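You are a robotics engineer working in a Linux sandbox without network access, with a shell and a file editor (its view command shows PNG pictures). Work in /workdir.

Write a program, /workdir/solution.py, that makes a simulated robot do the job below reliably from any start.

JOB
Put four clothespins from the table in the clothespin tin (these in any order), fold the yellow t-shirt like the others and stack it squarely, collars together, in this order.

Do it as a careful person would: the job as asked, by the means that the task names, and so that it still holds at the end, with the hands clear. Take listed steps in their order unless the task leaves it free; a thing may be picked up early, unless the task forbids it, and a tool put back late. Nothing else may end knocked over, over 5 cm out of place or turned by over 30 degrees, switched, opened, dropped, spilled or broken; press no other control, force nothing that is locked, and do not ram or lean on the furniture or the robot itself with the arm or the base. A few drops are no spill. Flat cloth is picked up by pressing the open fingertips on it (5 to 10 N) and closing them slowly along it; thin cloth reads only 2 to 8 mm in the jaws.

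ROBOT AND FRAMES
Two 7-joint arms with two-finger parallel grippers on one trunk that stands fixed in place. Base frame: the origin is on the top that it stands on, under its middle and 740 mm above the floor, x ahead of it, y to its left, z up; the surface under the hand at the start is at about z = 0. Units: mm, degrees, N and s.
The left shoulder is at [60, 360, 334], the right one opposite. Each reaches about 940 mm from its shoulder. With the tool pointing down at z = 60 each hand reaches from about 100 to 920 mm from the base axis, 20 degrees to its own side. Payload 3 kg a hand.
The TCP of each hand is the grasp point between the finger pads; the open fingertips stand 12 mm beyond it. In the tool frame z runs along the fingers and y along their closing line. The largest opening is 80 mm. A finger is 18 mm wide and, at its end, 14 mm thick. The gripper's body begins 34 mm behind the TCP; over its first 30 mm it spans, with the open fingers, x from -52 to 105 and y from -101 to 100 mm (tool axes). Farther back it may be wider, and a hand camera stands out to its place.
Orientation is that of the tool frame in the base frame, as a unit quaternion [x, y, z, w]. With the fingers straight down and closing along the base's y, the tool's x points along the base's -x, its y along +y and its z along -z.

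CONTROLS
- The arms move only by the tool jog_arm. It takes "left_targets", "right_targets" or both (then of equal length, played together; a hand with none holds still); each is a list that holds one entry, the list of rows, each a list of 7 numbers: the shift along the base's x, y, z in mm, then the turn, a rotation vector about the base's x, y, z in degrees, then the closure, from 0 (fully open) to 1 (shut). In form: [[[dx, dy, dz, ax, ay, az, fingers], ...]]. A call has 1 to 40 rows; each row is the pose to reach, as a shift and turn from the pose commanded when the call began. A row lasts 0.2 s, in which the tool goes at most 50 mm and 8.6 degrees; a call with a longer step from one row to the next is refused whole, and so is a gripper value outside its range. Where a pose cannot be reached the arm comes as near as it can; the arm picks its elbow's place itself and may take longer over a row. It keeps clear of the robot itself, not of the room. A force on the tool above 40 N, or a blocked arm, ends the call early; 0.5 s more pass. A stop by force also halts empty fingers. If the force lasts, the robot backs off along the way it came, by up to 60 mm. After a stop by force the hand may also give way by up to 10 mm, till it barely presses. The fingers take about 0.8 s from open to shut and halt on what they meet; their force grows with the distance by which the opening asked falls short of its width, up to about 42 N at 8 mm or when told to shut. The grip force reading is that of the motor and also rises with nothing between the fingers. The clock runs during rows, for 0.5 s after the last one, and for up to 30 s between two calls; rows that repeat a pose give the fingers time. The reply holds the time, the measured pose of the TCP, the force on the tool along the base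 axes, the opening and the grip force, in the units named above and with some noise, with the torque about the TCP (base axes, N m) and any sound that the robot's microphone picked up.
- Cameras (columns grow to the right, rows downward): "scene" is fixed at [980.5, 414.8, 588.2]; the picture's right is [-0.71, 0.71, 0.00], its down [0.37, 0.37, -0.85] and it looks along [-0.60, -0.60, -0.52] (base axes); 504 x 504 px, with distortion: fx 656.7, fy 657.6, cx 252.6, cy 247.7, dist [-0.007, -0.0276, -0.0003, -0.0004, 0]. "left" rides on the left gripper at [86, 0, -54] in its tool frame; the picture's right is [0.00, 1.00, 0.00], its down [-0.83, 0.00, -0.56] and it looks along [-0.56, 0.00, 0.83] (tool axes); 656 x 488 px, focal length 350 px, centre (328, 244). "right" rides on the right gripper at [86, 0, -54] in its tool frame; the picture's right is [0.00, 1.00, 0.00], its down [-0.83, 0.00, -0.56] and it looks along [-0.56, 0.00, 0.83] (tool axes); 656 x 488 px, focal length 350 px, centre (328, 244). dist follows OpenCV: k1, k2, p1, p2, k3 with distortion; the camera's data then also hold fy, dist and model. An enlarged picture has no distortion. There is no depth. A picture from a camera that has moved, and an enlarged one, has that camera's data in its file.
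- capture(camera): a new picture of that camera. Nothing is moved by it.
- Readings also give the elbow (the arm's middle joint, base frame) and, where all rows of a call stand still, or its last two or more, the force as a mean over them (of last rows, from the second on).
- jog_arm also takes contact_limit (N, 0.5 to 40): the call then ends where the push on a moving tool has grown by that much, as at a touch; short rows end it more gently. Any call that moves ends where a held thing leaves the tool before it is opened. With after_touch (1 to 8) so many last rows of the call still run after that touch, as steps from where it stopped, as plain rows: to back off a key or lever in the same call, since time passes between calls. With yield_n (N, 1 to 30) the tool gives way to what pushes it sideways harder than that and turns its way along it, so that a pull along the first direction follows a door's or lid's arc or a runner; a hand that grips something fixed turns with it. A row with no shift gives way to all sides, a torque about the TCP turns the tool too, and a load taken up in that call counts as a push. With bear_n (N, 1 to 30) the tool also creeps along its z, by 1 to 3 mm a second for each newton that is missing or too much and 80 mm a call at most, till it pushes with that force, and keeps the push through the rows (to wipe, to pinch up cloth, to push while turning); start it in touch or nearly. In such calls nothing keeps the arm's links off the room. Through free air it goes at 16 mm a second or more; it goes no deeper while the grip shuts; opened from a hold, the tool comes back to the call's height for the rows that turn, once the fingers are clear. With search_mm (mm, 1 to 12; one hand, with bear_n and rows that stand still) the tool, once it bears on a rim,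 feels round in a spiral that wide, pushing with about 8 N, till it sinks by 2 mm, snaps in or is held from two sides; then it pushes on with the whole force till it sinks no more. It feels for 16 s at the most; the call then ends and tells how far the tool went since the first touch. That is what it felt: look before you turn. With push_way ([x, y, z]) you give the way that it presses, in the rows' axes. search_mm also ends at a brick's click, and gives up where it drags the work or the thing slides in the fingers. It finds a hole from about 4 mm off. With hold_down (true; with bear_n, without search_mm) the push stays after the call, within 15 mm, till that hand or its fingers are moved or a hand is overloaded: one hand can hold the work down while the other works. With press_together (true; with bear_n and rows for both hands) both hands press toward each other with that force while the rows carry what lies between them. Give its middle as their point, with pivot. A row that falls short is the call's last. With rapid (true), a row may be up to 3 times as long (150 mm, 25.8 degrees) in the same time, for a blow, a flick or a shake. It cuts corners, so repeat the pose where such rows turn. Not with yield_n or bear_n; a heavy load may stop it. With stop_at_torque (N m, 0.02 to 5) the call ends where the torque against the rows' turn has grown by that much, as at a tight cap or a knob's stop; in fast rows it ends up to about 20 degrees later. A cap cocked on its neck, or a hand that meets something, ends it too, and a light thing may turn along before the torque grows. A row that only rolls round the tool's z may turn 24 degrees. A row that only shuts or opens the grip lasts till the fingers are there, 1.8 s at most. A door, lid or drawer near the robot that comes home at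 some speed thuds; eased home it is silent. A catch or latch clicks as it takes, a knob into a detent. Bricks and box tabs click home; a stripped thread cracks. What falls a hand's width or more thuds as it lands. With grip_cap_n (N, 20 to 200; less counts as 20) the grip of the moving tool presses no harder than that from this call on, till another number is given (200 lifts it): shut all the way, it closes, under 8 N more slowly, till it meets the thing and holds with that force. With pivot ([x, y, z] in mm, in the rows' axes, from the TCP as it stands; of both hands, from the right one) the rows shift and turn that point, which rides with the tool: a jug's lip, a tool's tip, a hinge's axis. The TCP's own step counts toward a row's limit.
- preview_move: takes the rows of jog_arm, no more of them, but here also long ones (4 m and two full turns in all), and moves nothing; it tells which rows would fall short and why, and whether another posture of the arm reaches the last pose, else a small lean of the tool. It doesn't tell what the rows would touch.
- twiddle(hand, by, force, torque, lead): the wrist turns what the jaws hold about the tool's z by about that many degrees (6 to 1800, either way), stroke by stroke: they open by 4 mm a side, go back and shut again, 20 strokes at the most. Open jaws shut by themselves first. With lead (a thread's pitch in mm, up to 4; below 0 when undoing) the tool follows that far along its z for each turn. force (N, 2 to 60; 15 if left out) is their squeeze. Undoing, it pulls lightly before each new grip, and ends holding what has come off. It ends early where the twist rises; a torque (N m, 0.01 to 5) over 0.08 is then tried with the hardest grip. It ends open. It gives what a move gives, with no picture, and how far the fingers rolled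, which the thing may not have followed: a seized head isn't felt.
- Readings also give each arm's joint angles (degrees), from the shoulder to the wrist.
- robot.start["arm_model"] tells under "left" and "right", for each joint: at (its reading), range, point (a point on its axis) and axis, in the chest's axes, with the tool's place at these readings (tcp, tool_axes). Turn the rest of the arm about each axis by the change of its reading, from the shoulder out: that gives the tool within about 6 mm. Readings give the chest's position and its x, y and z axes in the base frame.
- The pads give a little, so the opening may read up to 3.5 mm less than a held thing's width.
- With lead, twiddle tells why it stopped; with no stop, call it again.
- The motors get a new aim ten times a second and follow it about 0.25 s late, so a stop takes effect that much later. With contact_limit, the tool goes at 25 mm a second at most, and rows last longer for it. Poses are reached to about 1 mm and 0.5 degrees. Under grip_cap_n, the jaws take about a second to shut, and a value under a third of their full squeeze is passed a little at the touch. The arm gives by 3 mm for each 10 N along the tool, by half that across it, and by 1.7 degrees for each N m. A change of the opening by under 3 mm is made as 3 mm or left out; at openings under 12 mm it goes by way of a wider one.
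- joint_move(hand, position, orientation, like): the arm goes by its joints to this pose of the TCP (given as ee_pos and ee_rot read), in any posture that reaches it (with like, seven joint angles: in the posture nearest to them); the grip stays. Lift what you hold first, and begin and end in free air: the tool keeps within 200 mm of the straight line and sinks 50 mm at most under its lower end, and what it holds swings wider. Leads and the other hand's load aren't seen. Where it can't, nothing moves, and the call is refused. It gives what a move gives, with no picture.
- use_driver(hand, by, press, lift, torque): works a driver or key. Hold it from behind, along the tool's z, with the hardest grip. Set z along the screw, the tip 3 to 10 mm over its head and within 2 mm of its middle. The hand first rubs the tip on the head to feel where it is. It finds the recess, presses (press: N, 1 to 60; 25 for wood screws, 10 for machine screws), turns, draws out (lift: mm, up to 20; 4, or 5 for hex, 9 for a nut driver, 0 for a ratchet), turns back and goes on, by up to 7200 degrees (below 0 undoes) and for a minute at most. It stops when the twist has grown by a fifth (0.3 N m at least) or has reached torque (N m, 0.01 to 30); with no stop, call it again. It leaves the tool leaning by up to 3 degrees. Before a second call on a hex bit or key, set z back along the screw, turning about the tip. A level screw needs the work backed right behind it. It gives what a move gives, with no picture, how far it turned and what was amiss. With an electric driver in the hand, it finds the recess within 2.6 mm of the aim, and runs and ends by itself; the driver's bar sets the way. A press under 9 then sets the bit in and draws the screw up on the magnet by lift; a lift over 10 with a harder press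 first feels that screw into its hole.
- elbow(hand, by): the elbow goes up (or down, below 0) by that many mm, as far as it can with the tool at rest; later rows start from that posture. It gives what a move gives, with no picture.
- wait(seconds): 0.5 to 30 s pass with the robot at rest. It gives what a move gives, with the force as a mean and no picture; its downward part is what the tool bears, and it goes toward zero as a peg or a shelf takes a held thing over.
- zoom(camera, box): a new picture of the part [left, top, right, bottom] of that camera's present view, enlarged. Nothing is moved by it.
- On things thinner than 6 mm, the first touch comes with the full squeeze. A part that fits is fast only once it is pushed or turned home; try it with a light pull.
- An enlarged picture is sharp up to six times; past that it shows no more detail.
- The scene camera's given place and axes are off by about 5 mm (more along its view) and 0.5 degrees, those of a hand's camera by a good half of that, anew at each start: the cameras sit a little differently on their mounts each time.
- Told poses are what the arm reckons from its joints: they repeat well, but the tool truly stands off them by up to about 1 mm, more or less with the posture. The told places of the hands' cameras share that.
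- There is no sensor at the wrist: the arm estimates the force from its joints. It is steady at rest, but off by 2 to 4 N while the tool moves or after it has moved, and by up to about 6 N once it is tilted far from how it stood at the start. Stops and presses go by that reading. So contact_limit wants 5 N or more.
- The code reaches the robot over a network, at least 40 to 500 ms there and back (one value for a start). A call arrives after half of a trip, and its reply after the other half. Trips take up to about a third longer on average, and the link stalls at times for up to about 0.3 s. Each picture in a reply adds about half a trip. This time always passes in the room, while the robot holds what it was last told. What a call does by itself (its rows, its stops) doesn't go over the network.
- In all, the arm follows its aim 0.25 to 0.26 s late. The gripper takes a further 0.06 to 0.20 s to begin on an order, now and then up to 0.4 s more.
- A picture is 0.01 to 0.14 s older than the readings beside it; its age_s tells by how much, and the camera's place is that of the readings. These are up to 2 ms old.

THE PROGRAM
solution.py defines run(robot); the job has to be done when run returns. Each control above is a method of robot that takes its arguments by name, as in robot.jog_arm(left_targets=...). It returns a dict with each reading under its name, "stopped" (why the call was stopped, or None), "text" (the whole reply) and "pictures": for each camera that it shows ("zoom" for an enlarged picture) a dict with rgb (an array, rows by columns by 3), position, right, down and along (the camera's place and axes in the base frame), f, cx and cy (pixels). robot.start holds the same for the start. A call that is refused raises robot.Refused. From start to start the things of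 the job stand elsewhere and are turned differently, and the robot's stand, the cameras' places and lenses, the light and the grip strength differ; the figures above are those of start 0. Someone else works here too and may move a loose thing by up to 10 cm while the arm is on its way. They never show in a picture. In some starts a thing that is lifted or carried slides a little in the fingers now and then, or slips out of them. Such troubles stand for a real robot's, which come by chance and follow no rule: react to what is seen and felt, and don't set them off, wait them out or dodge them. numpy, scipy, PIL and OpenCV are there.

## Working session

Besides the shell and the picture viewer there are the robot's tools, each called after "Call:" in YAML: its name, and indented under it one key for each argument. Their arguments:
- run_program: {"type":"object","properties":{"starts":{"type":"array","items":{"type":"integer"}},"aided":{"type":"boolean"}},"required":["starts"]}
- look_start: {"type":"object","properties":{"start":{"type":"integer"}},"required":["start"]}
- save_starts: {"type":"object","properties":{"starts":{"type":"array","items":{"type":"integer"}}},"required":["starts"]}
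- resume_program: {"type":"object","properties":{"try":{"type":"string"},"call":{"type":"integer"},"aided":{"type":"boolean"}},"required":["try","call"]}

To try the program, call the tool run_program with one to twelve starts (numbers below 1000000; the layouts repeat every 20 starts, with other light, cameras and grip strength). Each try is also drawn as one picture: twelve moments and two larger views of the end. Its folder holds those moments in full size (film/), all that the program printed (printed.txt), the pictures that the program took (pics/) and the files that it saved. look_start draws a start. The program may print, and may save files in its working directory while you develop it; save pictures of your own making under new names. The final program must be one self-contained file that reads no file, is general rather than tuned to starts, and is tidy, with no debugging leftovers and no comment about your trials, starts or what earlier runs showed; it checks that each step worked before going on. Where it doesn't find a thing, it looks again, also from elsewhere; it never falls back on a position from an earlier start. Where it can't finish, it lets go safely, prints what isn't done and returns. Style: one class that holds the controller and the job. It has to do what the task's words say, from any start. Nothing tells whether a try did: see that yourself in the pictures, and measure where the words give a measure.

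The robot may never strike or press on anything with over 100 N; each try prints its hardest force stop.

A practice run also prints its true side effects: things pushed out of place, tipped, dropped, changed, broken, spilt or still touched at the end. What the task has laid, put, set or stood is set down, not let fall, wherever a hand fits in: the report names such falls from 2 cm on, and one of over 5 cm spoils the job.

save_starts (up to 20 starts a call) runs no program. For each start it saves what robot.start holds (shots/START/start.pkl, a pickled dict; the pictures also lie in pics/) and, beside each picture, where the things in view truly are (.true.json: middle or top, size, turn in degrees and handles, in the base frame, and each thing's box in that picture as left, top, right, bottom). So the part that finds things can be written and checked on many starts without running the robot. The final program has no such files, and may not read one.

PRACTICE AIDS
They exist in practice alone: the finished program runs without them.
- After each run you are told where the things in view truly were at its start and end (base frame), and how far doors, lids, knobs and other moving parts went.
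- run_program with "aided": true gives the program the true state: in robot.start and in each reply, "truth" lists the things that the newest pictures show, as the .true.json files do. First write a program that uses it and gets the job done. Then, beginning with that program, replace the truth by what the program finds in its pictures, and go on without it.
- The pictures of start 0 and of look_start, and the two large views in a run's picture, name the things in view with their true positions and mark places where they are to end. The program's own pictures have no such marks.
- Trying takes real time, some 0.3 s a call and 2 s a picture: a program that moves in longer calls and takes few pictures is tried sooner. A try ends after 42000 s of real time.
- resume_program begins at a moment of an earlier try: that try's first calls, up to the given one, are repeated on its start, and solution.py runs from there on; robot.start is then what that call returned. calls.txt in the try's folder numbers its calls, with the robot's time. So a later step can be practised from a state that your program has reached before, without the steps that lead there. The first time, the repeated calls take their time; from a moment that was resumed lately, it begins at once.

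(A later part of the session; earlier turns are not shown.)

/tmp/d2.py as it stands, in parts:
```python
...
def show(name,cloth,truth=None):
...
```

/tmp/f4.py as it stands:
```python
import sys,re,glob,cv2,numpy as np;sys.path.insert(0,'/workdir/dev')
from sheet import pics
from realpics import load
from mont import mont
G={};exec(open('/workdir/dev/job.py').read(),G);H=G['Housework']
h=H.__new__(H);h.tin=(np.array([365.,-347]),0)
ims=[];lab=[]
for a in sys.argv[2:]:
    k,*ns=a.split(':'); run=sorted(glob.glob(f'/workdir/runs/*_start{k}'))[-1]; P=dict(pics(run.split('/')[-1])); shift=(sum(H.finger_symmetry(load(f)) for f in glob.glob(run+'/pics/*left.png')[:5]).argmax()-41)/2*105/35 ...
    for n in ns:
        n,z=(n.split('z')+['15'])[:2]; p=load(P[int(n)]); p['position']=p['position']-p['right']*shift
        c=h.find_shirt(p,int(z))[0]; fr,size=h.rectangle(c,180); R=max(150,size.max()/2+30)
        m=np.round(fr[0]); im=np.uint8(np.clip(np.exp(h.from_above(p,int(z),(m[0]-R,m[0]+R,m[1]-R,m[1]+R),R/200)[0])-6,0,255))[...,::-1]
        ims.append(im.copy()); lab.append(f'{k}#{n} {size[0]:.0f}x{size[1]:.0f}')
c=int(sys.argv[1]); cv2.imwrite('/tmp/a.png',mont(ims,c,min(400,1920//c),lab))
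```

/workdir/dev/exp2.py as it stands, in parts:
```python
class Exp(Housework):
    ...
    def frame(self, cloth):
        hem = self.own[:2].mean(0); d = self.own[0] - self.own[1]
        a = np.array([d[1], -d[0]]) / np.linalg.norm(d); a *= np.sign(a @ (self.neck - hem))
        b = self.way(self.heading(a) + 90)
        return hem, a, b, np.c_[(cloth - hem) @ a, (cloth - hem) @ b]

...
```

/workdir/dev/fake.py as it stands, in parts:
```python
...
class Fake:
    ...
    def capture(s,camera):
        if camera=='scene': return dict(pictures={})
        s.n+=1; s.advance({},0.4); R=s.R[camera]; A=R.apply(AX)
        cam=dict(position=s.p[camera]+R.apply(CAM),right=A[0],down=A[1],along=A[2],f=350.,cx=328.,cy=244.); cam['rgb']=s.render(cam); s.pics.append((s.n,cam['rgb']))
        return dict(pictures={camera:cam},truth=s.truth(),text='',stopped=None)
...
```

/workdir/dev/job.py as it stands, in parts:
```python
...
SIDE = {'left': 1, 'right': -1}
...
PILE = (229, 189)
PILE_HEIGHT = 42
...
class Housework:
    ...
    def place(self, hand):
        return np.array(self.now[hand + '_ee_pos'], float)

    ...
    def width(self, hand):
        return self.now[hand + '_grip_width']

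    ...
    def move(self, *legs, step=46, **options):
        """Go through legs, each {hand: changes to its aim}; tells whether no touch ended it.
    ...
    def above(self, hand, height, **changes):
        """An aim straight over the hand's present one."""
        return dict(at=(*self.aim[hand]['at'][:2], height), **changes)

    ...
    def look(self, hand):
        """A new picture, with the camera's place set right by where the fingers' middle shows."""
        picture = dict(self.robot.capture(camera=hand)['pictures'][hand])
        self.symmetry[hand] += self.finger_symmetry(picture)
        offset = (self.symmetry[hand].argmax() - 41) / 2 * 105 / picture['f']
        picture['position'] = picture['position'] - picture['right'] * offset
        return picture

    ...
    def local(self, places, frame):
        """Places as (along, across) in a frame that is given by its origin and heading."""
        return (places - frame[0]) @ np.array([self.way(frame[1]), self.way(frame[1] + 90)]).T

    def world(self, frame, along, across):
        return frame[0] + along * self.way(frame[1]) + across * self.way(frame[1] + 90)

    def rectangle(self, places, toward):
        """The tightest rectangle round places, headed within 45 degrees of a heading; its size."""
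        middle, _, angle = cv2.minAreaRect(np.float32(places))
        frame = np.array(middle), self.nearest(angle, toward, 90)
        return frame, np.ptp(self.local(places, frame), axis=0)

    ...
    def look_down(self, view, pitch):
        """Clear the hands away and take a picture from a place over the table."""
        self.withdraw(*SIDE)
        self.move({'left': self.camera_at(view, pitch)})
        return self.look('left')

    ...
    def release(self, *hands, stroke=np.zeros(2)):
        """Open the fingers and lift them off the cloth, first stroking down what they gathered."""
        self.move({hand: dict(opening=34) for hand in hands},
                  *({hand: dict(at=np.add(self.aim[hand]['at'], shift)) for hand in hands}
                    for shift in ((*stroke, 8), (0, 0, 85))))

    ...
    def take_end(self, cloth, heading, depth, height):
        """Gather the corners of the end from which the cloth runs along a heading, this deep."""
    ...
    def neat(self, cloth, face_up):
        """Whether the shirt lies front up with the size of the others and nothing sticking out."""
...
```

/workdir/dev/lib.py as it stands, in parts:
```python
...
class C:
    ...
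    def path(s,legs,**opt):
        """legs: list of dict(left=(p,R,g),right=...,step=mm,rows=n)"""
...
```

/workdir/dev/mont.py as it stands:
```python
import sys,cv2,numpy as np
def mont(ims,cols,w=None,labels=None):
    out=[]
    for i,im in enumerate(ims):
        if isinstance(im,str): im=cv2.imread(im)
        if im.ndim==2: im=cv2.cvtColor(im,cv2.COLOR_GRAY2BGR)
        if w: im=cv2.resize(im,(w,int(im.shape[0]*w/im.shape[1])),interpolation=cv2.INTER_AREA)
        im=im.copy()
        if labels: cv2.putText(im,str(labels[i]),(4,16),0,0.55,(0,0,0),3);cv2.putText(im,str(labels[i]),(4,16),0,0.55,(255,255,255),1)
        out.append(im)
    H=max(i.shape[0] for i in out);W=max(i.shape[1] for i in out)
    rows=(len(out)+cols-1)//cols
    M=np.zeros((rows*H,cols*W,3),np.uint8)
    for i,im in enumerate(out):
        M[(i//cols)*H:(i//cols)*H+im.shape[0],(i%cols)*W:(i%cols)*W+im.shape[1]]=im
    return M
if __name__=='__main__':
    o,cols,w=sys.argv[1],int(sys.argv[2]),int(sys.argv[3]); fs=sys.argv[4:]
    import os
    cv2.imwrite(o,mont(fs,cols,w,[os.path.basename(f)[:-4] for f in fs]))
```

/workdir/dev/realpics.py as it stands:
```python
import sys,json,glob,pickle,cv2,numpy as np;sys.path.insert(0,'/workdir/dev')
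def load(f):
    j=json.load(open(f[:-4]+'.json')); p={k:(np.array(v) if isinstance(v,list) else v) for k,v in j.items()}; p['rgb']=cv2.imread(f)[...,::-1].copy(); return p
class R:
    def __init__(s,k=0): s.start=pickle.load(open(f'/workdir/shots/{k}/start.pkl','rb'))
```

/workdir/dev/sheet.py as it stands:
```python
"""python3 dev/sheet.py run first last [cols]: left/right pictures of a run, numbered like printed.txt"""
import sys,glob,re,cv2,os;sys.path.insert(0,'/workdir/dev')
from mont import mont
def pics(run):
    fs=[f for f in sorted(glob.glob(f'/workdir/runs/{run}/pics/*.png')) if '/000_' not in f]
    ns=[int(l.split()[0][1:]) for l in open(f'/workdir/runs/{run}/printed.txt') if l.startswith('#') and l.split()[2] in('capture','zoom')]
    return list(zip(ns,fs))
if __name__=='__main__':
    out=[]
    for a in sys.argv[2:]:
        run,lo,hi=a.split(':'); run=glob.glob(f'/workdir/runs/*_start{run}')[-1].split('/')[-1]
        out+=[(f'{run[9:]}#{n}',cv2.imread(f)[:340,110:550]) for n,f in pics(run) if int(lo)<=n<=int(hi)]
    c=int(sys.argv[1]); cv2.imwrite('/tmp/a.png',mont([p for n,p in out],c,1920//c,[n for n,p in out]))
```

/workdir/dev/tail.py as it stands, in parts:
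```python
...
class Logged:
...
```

```bash
cd /workdir; rm -f /tmp/a.png; export OMP_NUM_THREADS=1; ls runs/017_start146 runs/017_start146/pics | head -12; python3 dev/sheet.py 5 146:112:335
```

```text
runs/017_start146:
calls.txt
film
film.png
pics
printed.txt
solution.py

runs/017_start146/pics:
000_left.json
000_left.png
000_right.json
```

View /tmp/a.png

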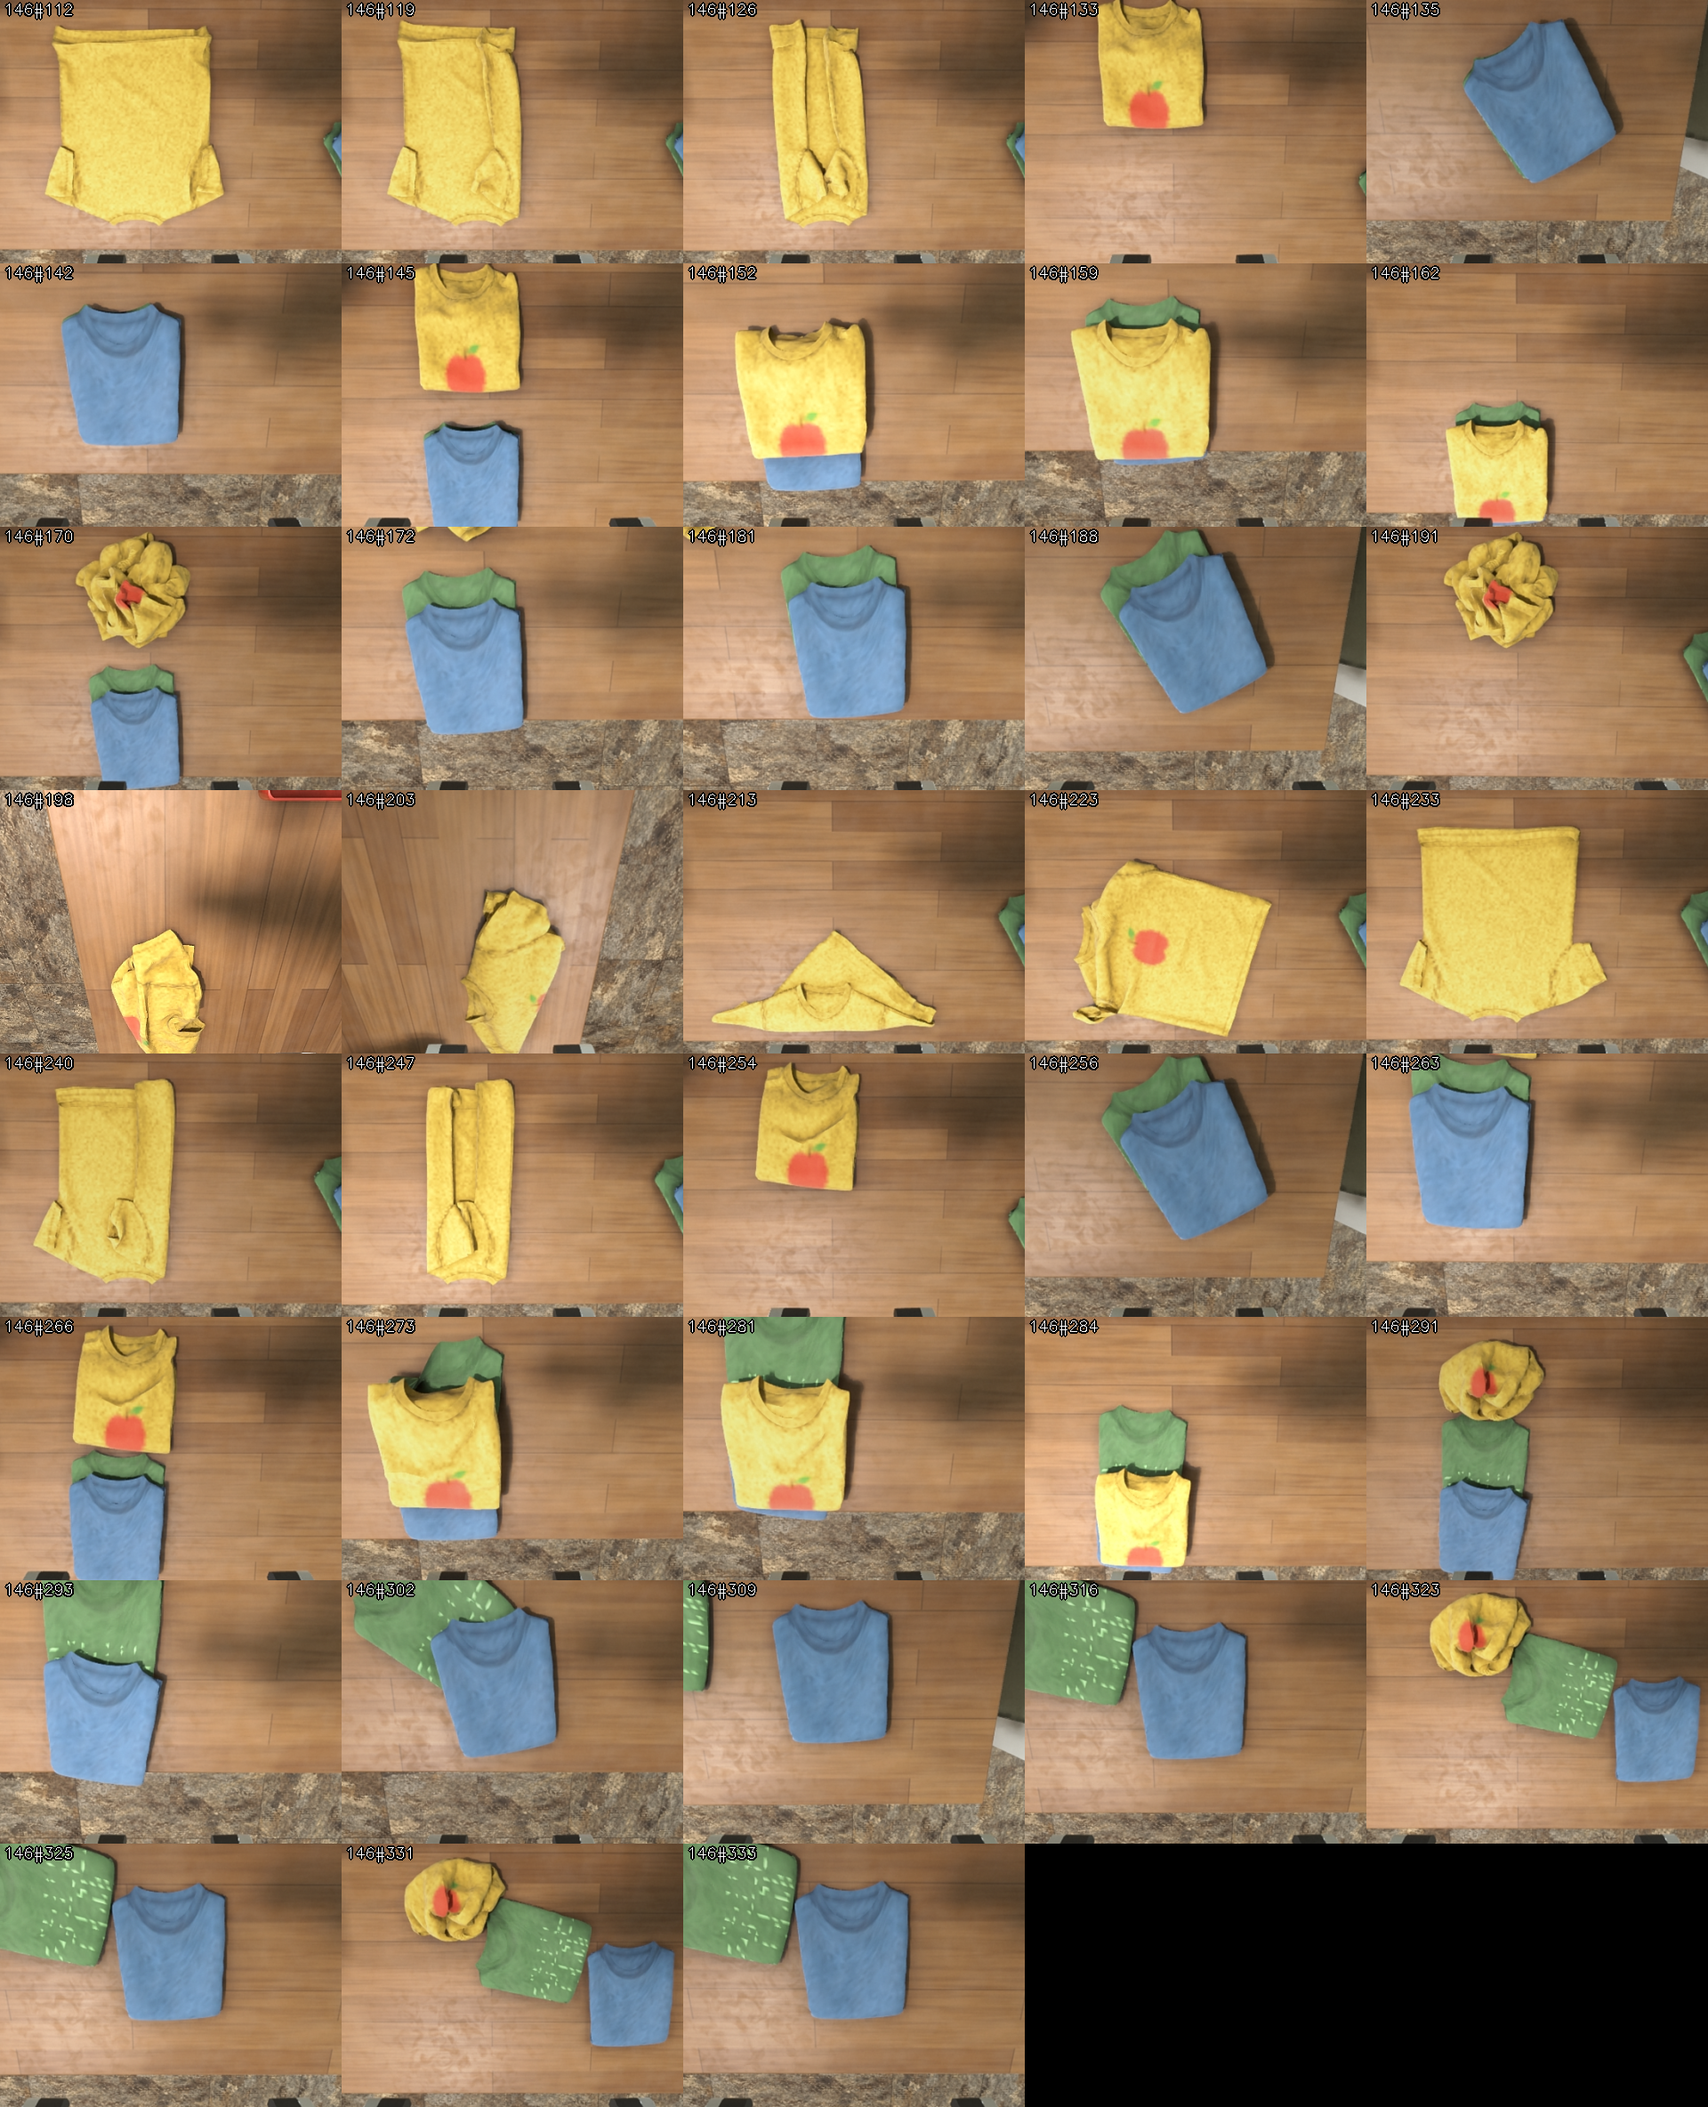

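```bash
cd /workdir; sed -n 1,40p dev/exp12.py; grep -E '^#(14[3-9]|15[0-9]) ' runs/017_start146/printed.txt | cut -c1-260; rm -f /tmp/a.png; export OMP_NUM_THREADS=1; python3 /tmp/f4.py 5 142:113z5:127z8:134:153z57:172z57 143:110z5:127z8:134:156z57:184z57 145:101z5:115z8:122:143z57:169z57 147:117z5:131z8:138:157z57:180z57 154:109z5:123z8:130:152z57:172z57
```

```text
class Exp(Housework):
    def __init__(self, robot):
        sys.path.insert(0, '/workdir/dev')
        from realpics import load
        first = {hand: load(f'/workdir/runs/013_start93/pics/000_{hand}.png') for hand in SIDE}
        if 'left_ee_pos' not in robot.start: robot.start = dict(robot.wait(seconds=0.5), pictures=first)
        super().__init__(robot)
        for hand in SIDE: self.aim[hand]['opening'] = float(round(self.width(hand)))
        self.tin = np.array([365., -347]), 0

    def find_shirt(self, *a):
        cloth, up = super().find_shirt(*a); fr, size = self.rectangle(cloth, 180)
        print('SHIRT up', up, 'rect', fr[0], round(float(fr[1])), size, round(len(cloth) * 4 / size.prod(), 2), 'neat', self.neat(cloth, up)); return cloth, up

    def snap(self):
        self.robot.capture(camera='scene')

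    def low_fold(self, cloth, frame, H=75, depth=38):
        collar = self.local(cloth, frame)[:, 0].max()
        depth = self.take_end(cloth, frame[1] + 180, depth, 5)
        crease = self.world(frame, collar - PILE[0] + 3 - depth / 2, 0); inward = -self.way(frame[1])
        start = {hand: self.place(hand) for hand in SIDE}

        def at(share, z):
            return {hand: dict(at=(*(start[hand][:2] + inward * 2 * share * ((crease - start[hand][:2]) @ inward)), z)) for hand in SIDE}
        self.move(at(0.04, 50), at(0.14, H), at(0.5, H + 10), step=36); self.snap()
        self.move(at(0.8, H + 10), step=36); self.snap()
        self.move(at(0.94, H - 10), at(1, 34), step=36)
        self.release(*SIDE, stroke=35 * inward)
        self.find_folded(); self.snap()

    roll = 0

    def orientation(self, hand, at, yaw, pitch):
        return Rotation.from_rotvec([0, self.roll, 0], degrees=True) * super().orientation(hand, at, yaw, pitch)

    def hem_fold(self, cloth, frame, tilt=7, depth=46):
        collar = self.local(cloth, frame)[:, 0].max()
#143 withdraw jog_arm real2 t=397.3 8r  L[480. 379. 270.] w80.0 F[ 1. -0.  0.] j[  2. -17.  -5. 147.  -2.  50. -61.]  
#144 look_down jog_arm real2 t=399.9 8r  L[456.  70. 456.] w80.0 F[-1.  0. -0.] j[ 12.   1.  19.  98.  12. 102.  32.]  
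#145 look_down capture real1 
#146 pinch jog_arm real11 t=405.6 20r  L[370.  67.  29.] w34.3 F[-1.  0.  0.] j[ 29.  22.  10. 148. -21.  12. -32.] R[367. -78.  30.] w33.9 F[-0. -0.  1.] j[ 18.  22.  18. 149. -32.  12. -23.]  
#147 pinch jog_arm real36 t=408.8 11r {'bear_n': 8} L[357.  66.  21.] w7.0 F[ 3. -0.  7.] j[ 31.  22.   9. 149. -22.   9. -30.] R[354. -78.  21.] w7.4 F[ 3. -1.  8.] j[ 21.  23.  15. 150. -35.  10. -20.]  
#148 draw_on jog_arm real57 t=413.5 19r  L[649.  74.  67.] w5.1 F[-2. -0.  1.] j[ 14.  41.  13. 102. -13.  40. -56.] R[650. -72.  68.] w7.0 F[-2. -1.  2.] j[  7.  42.  21. 101. -22.  41. -51.]  
#149 release jog_arm real27 t=416.0 4r  L[651.  74. 155.] w33.9 F[-0.  0.  0.] j[ 12.  32.  15. 102. -11.  47. -57.] R[651. -72. 155.] w33.9 F[-0. -1.  1.] j[  4.  33.  25. 102. -18.  48. -54.]  
#150 withdraw jog_arm real2 t=418.7 9r  L[480. 380. 269.] w33.9 F[-0. -1. -0.] j[ -6. -17.   3. 147.   2.  50. -64.] R[ 480. -380.  269.] w33.9 F[ 1. -1.  0.] j[-17. -18.  14. 147.   6.  50. -67.]  
#151 look_down jog_arm real2 t=422.0 8r  L[584.  71. 405.] w33.9 F[-0.  0.  0.] j[ 8. 18. 22. 83.  1. 95. 30.]  
#152 look_down capture real1 
#153 pinch jog_arm real18 t=428.0 18r  L[644.  74.  72.] w33.9 F[-1.  1.  1.] j[  7.  41.  21. 103. -21.  40. -48.] R[652. -72.  73.] w33.9 F[ 1. -2.  1.] j[  7.  42.  20. 101. -20.  41. -54.]  
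#154 pinch jog_arm real66 t=431.6 11r {'bear_n': 8} L[632.  74.  62.] w7.4 F[4. 0. 7.] j[  7.  40.  20. 106. -21.  38. -47.] R[639. -72.  62.] w7.4 F[ 5. -1.  6.] j[  8.  41.  20. 104. -21.  39. -53.]  
#155 draw_on jog_arm real40 t=434.4 9r  L[711.  72.  66.] w7.0 F[-1.  1.  2.] j[  8.  51.  20.  85. -20.  48. -54.] R[714. -74.  67.] w7.0 F[-1. -1.  1.] j[  9.  51.  19.  84. -20.  48. -57.]  
#156 release jog_arm real22 t=436.6 4r  L[713.  73. 154.] w33.9 F[-1. -0.  0.] j[  7.  42.  22.  86. -18.  55. -55.] R[716. -72. 155.] w33.9 F[ 1. -1.  0.] j[  7.  43.  21.  85. -17.  56. -59.]  
#157 withdraw jog_arm real2 t=440.0 9r  L[480. 380. 270.] w33.9 F[-0.  0.  0.] j[-16. -18.  14. 147.   5.  50. -67.] R[ 481. -380.  269.] w33.9 F[ 0. -1.  1.] j[-15. -17.  13. 147.   5.  50. -67.]  
#158 look_down jog_arm real2 t=442.8 9r  L[643.  69. 405.] w33.9 F[-1.  0.  0.] j[  6.  32.  28.  63.  -6. 101.  32.]  
#159 look_down capture real1 
```

View /tmp/a.png

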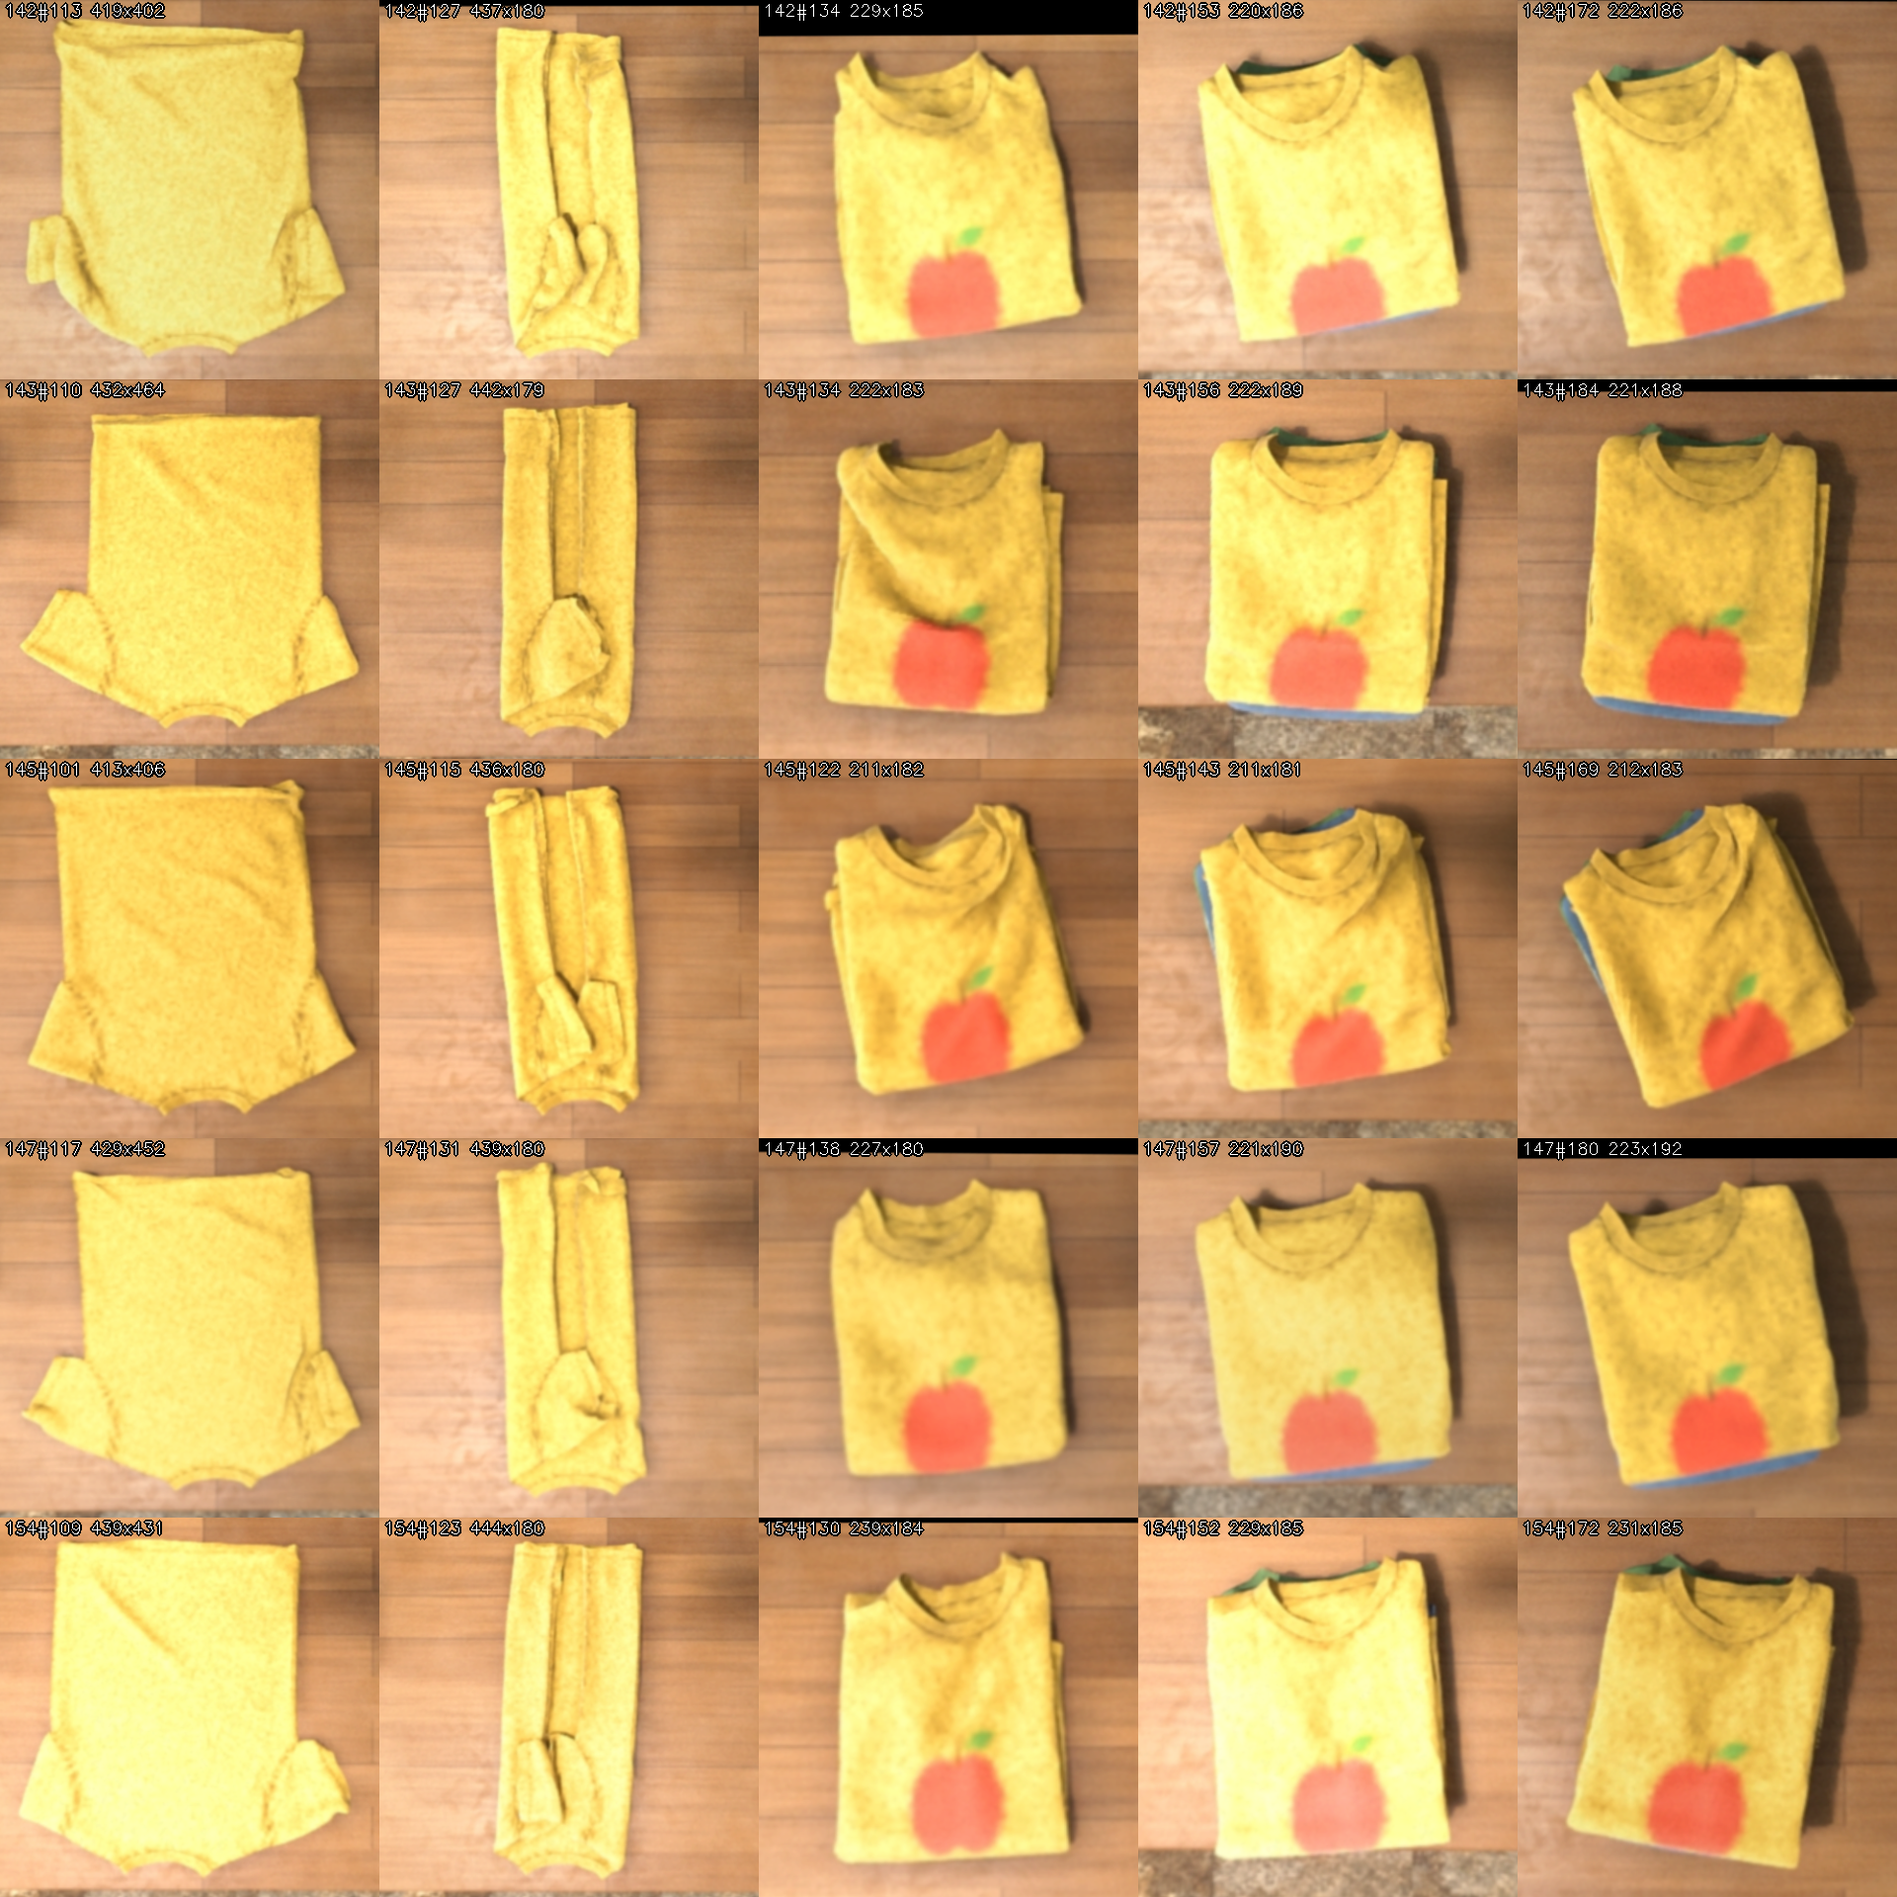

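```bash
cd /workdir; cat > dev/exp16.py <<'E'


class Exp(Housework):
    def __init__(self, robot):
        sys.path.insert(0, '/workdir/dev')
        from realpics import load
        first = {hand: load(f'/workdir/runs/{RUN}/pics/000_{hand}.png') for hand in SIDE}
        robot.start = dict(robot.start, pictures=first)
        super().__init__(robot)
        for hand in SIDE: self.aim[hand]['opening'] = float(round(self.width(hand)))
        self.tin = np.array([365., -347]), 0
        self.pile = np.array(AT[:2], float), AT[2]

    def find_shirt(self, *a):
        cloth, up = super().find_shirt(*a); fr, size = self.rectangle(cloth, 180)
        print('SHIRT up', up, 'rect', fr[0], round(float(fr[1])), size, round(len(cloth) * 4 / size.prod(), 2), 'neat', self.neat(cloth, up)); return cloth, up

    def run(self):
        cloth = self.find_shirt(self.look('left'), 15)[0]; frame = self.rectangle(cloth, 180)[0]
        self.take_end(cloth, frame[1], 26, 10)
        grips = {hand: self.local(self.place(hand)[:2], frame) for hand in SIDE}
        legs = [{hand: self.above(hand, 55) for hand in SIDE}]
        for leg in PATH + [None]:
            if leg:
                legs.append({hand: dict(at=(*self.world(self.pile, along + leg[0], across), PILE_HEIGHT + leg[1]),
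                                yaw=self.aim[hand]['yaw'] + self.pile[1] - frame[1], pitch=None) for hand, (along, across) in grips.items()})
                continue
            self.move(*legs, step=STEP); legs = []
            self.robot.capture(camera='scene')
        self.release(*SIDE)
        picture = self.look_down((self.pile[0][0] - 40, 70, 480), 16)
        cloth = self.find_shirt(picture, 57)[0]; flat = self.local(cloth, self.pile)
        print('near', flat.max(0) - np.divide(PILE, 2), 'far', flat.min(0) + np.divide(PILE, 2))
        self.robot.capture(camera='scene')


def run(robot):
    Exp(Logged(robot)).run()
E
cat > dev/mk16.sh <<'E'
#!/bin/bash
# usage: mk16.sh RUN AT PATH [STEP]
cd /workdir; (cat dev/job.py dev/tail.py; echo "RUN='$1'; AT=$2; STEP=${4:-22}"; echo "PATH=$3"; cat dev/exp16.py) > solution.py; python3 -m py_compile solution.py && echo built
E
chmod +x dev/mk16.sh; cp solution.py dev/solution_run017.py
dev/mk16.sh 017_start146 "(556,-2,181)" "[(215,110),(160,150),None,(105,150),None,(62,115),(22,70),(-2,42),(-13,28)]"
```

```text
built
```

Call:
resume_program:
  try: "017_start146"
  call: 144

```text
start 146: the program ran to its end; ended at 428 s after 14 calls; force stops 0; side effects: tee pile was pushed out of place; pin tin was pushed out of place; picture: runs/018_start146/film.png
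truly, at the start (base frame, mm): clothespin middle [644.0, -181.0, 8.0], turned 5.0 degrees; pin tin top [385.0, -235.0, 4.0], turned 122.0 degrees; clothespin middle [505.0, -170.0, 8.0], turned 85.0 degrees; clothespin middle [559.0, -60.0, 8.0], turned -15.0 degrees; clothespin middle [663.0, -228.0, 8.0], turned -5.0 degrees; yellow t-shirt middle [501.0, 173.0, 34.0], its own corners (two of the hem, then the upper outer ends) [[433.0, 173.0, 2.0], [489.0, 173.0, 1.0], [530.0, 79.0, 1.0], [442.0, 255.0, 5.0]], the middle of its top edge [592.0, 168.0, 2.0], 21% lying open; clothespin tin middle [385.0, -235.0, 25.0], turned 122.0 degrees
truly, at the end (base frame, mm): clothespin middle [375.0, -354.0, 12.0], turned -1.0 degrees; pin tin top [363.0, -345.0, 4.0], turned 0.0 degrees; clothespin middle [363.0, -336.0, 12.0], turned 0.0 degrees; clothespin middle [345.0, -357.0, 28.0], turned 2.0 degrees; clothespin middle [361.0, -337.0, 28.0], turned 0.0 degrees; yellow t-shirt middle [565.0, -2.0, 55.0], its own corners (two of the hem, then the upper outer ends) [[479.0, -34.0, 55.0], [480.0, 26.0, 50.0], [518.0, -4.0, 56.0], [504.0, -15.0, 68.0]], the middle of its top edge [462.0, -9.0, 43.0], 28% lying open; clothespin tin middle [363.0, -345.0, 25.0], turned 0.0 degrees; folded blue t-shirt middle [555.0, -1.0, 31.0], turned 91.0 degrees; folded green t-shirt middle [542.0, -7.0, 10.0], turned 91.0 degrees
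#1 run capture real1 
SHIRT up True rect [274.  -8.] 180 [216. 188.] 0.95 neat True
#2 pinch jog_arm real9 t=405.7 20r  L[369.  67.  30.] w34.3 F[-1.  0.  1.] j[ 28.  22.  11. 148. -20.  12. -33.] R[367. -80.  30.] w33.9 F[ 0. -1.  2.] j[ 18.  22.  18. 149. -32.  12. -23.]  
#3 pinch jog_arm real34 t=408.8 11r {'bear_n': 8} L[356.  67.  20.] w7.0 F[2. 0. 8.] j[ 32.  22.   9. 149. -22.   9. -30.] R[354. -79.  21.] w7.4 F[ 3. -0.  6.] j[ 22.  22.  14. 150. -35.  10. -19.]  
#4 run jog_arm real47 t=412.9 12r  L[476.  72. 190.] w4.7 F[-2. -1. -1.] j[ 16.   5.  19. 135.  -3.  40. -53.] R[476. -74. 189.] w6.6 F[-2. -1. -1.] j[  1.   6.  33. 136.  -5.  40. -52.]  
#5 run capture real5 
#6 run jog_arm real19 t=415.2 3r  L[531.  72. 192.] w4.7 F[-1.  0. -1.] j[ 14.  12.  17. 126.  -5.  42. -54.] R[532. -73. 192.] w6.6 F[-1. -1. -0.] j[  1.  14.  31. 126. -10.  43. -52.]  
#7 run capture real5 
#8 run jog_arm real38 t=418.5 9r  L[650.  75.  70.] w5.1 F[-1. -0.  0.] j[ 15.  40.  12. 102. -11.  39. -55.] R[650. -71.  70.] w6.6 F[0. 0. 1.] j[  6.  42.  22. 101. -22.  41. -53.]  
#9 run capture real7 
#10 release jog_arm real31 t=421.5 4r  L[649.  74. 155.] w33.9 F[-1.  1. -1.] j[ 14.  31.  14. 103. -10.  47. -56.] R[649. -71. 155.] w33.9 F[ 0. -1. -1.] j[  4.  33.  25. 102. -18.  49. -55.]  
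#11 withdraw jog_arm real3 t=424.4 9r  L[480. 380. 270.] w33.9 F[-1.  0.  0.] j[ -5. -17.   2. 147.   1.  50. -64.] R[ 480. -381.  270.] w33.9 F[ 0. -1.  0.] j[-17. -18.  14. 147.   6.  50. -67.]  
#12 look_down jog_arm real2 t=426.9 8r  L[583.  69. 404.] w33.9 F[-1.  1. -0.] j[10. 18. 20. 83.  2. 94. 30.]  
#13 look_down capture real1 
SHIRT up True rect [558.  -3.] 181 [210. 201.] 0.92 neat True
near [-11.   7.] far [ 7. -5.]
#14 run capture real1
```

```bash
cd /workdir; cat > dev/show.py <<'E'
"""python3 dev/show.py [cols] run...: all pictures of resumed runs"""
import sys,glob,cv2;sys.path.insert(0,'/workdir/dev')
from mont import mont
c=int(sys.argv[1]); ims=[];lab=[]
for r in sys.argv[2:]:
    for f in sorted(glob.glob(f'/workdir/runs/{r}*/pics/*.png')):
        if '/000_' in f: continue
        im=cv2.imread(f); im=im[:340,150:490] if 'scene' not in f else im
        ims.append(cv2.resize(im,(504,504))); lab.append(r+f.split('/')[-1][:-4])
cv2.imwrite('/tmp/a.png',mont(ims,c,1920//c,lab))
E
rm -f /tmp/a.png; python3 dev/show.py 3 018
```

```text
(no output)
```

View /tmp/a.png

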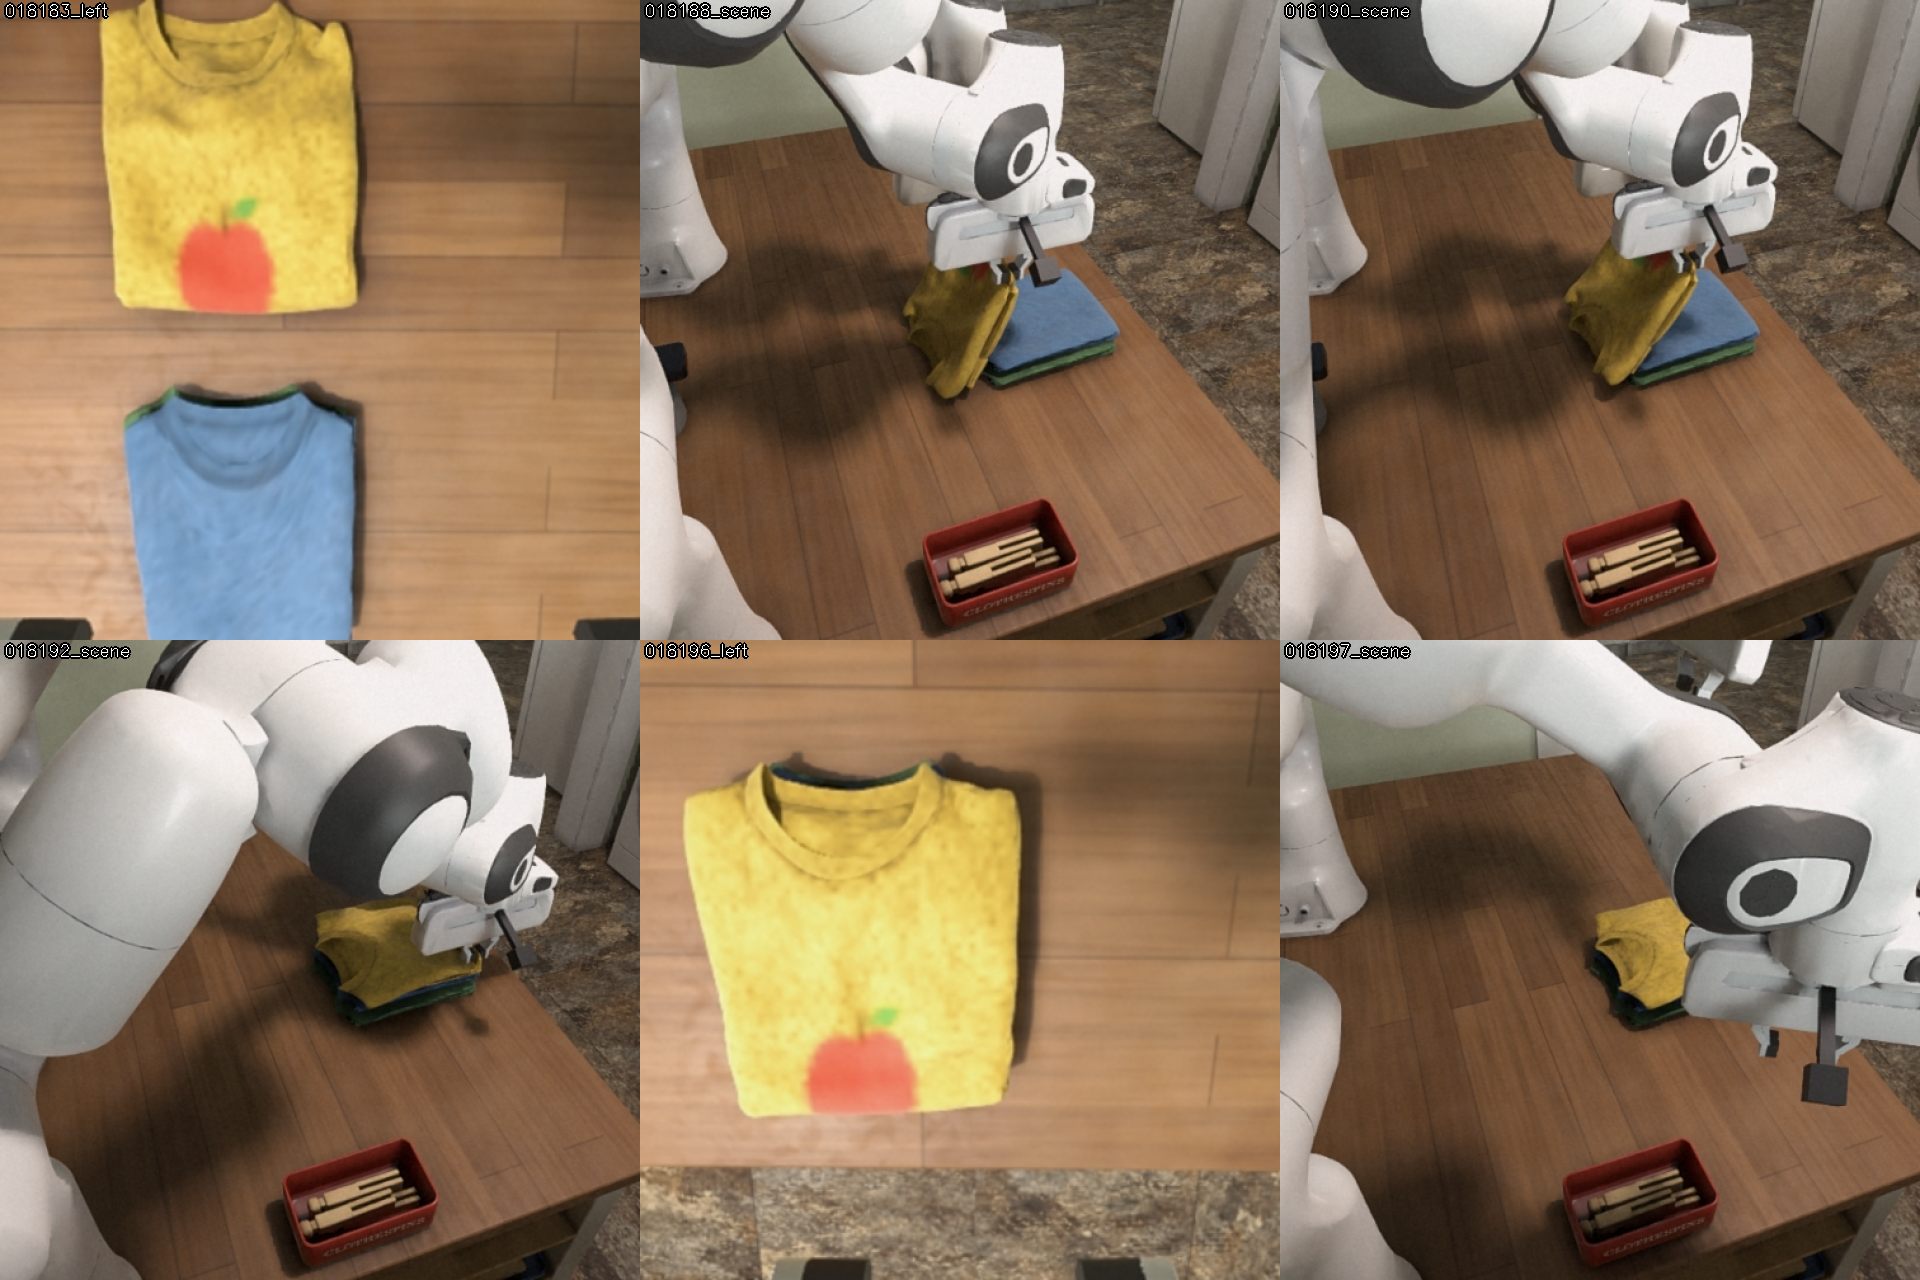

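```bash
cd /workdir; dev/mk16.sh 017_start146 "(556,-2,181)" "[(215,90),(160,120),(85,120),(40,88),(5,52),(-13,28)]"
```

```text
built
```

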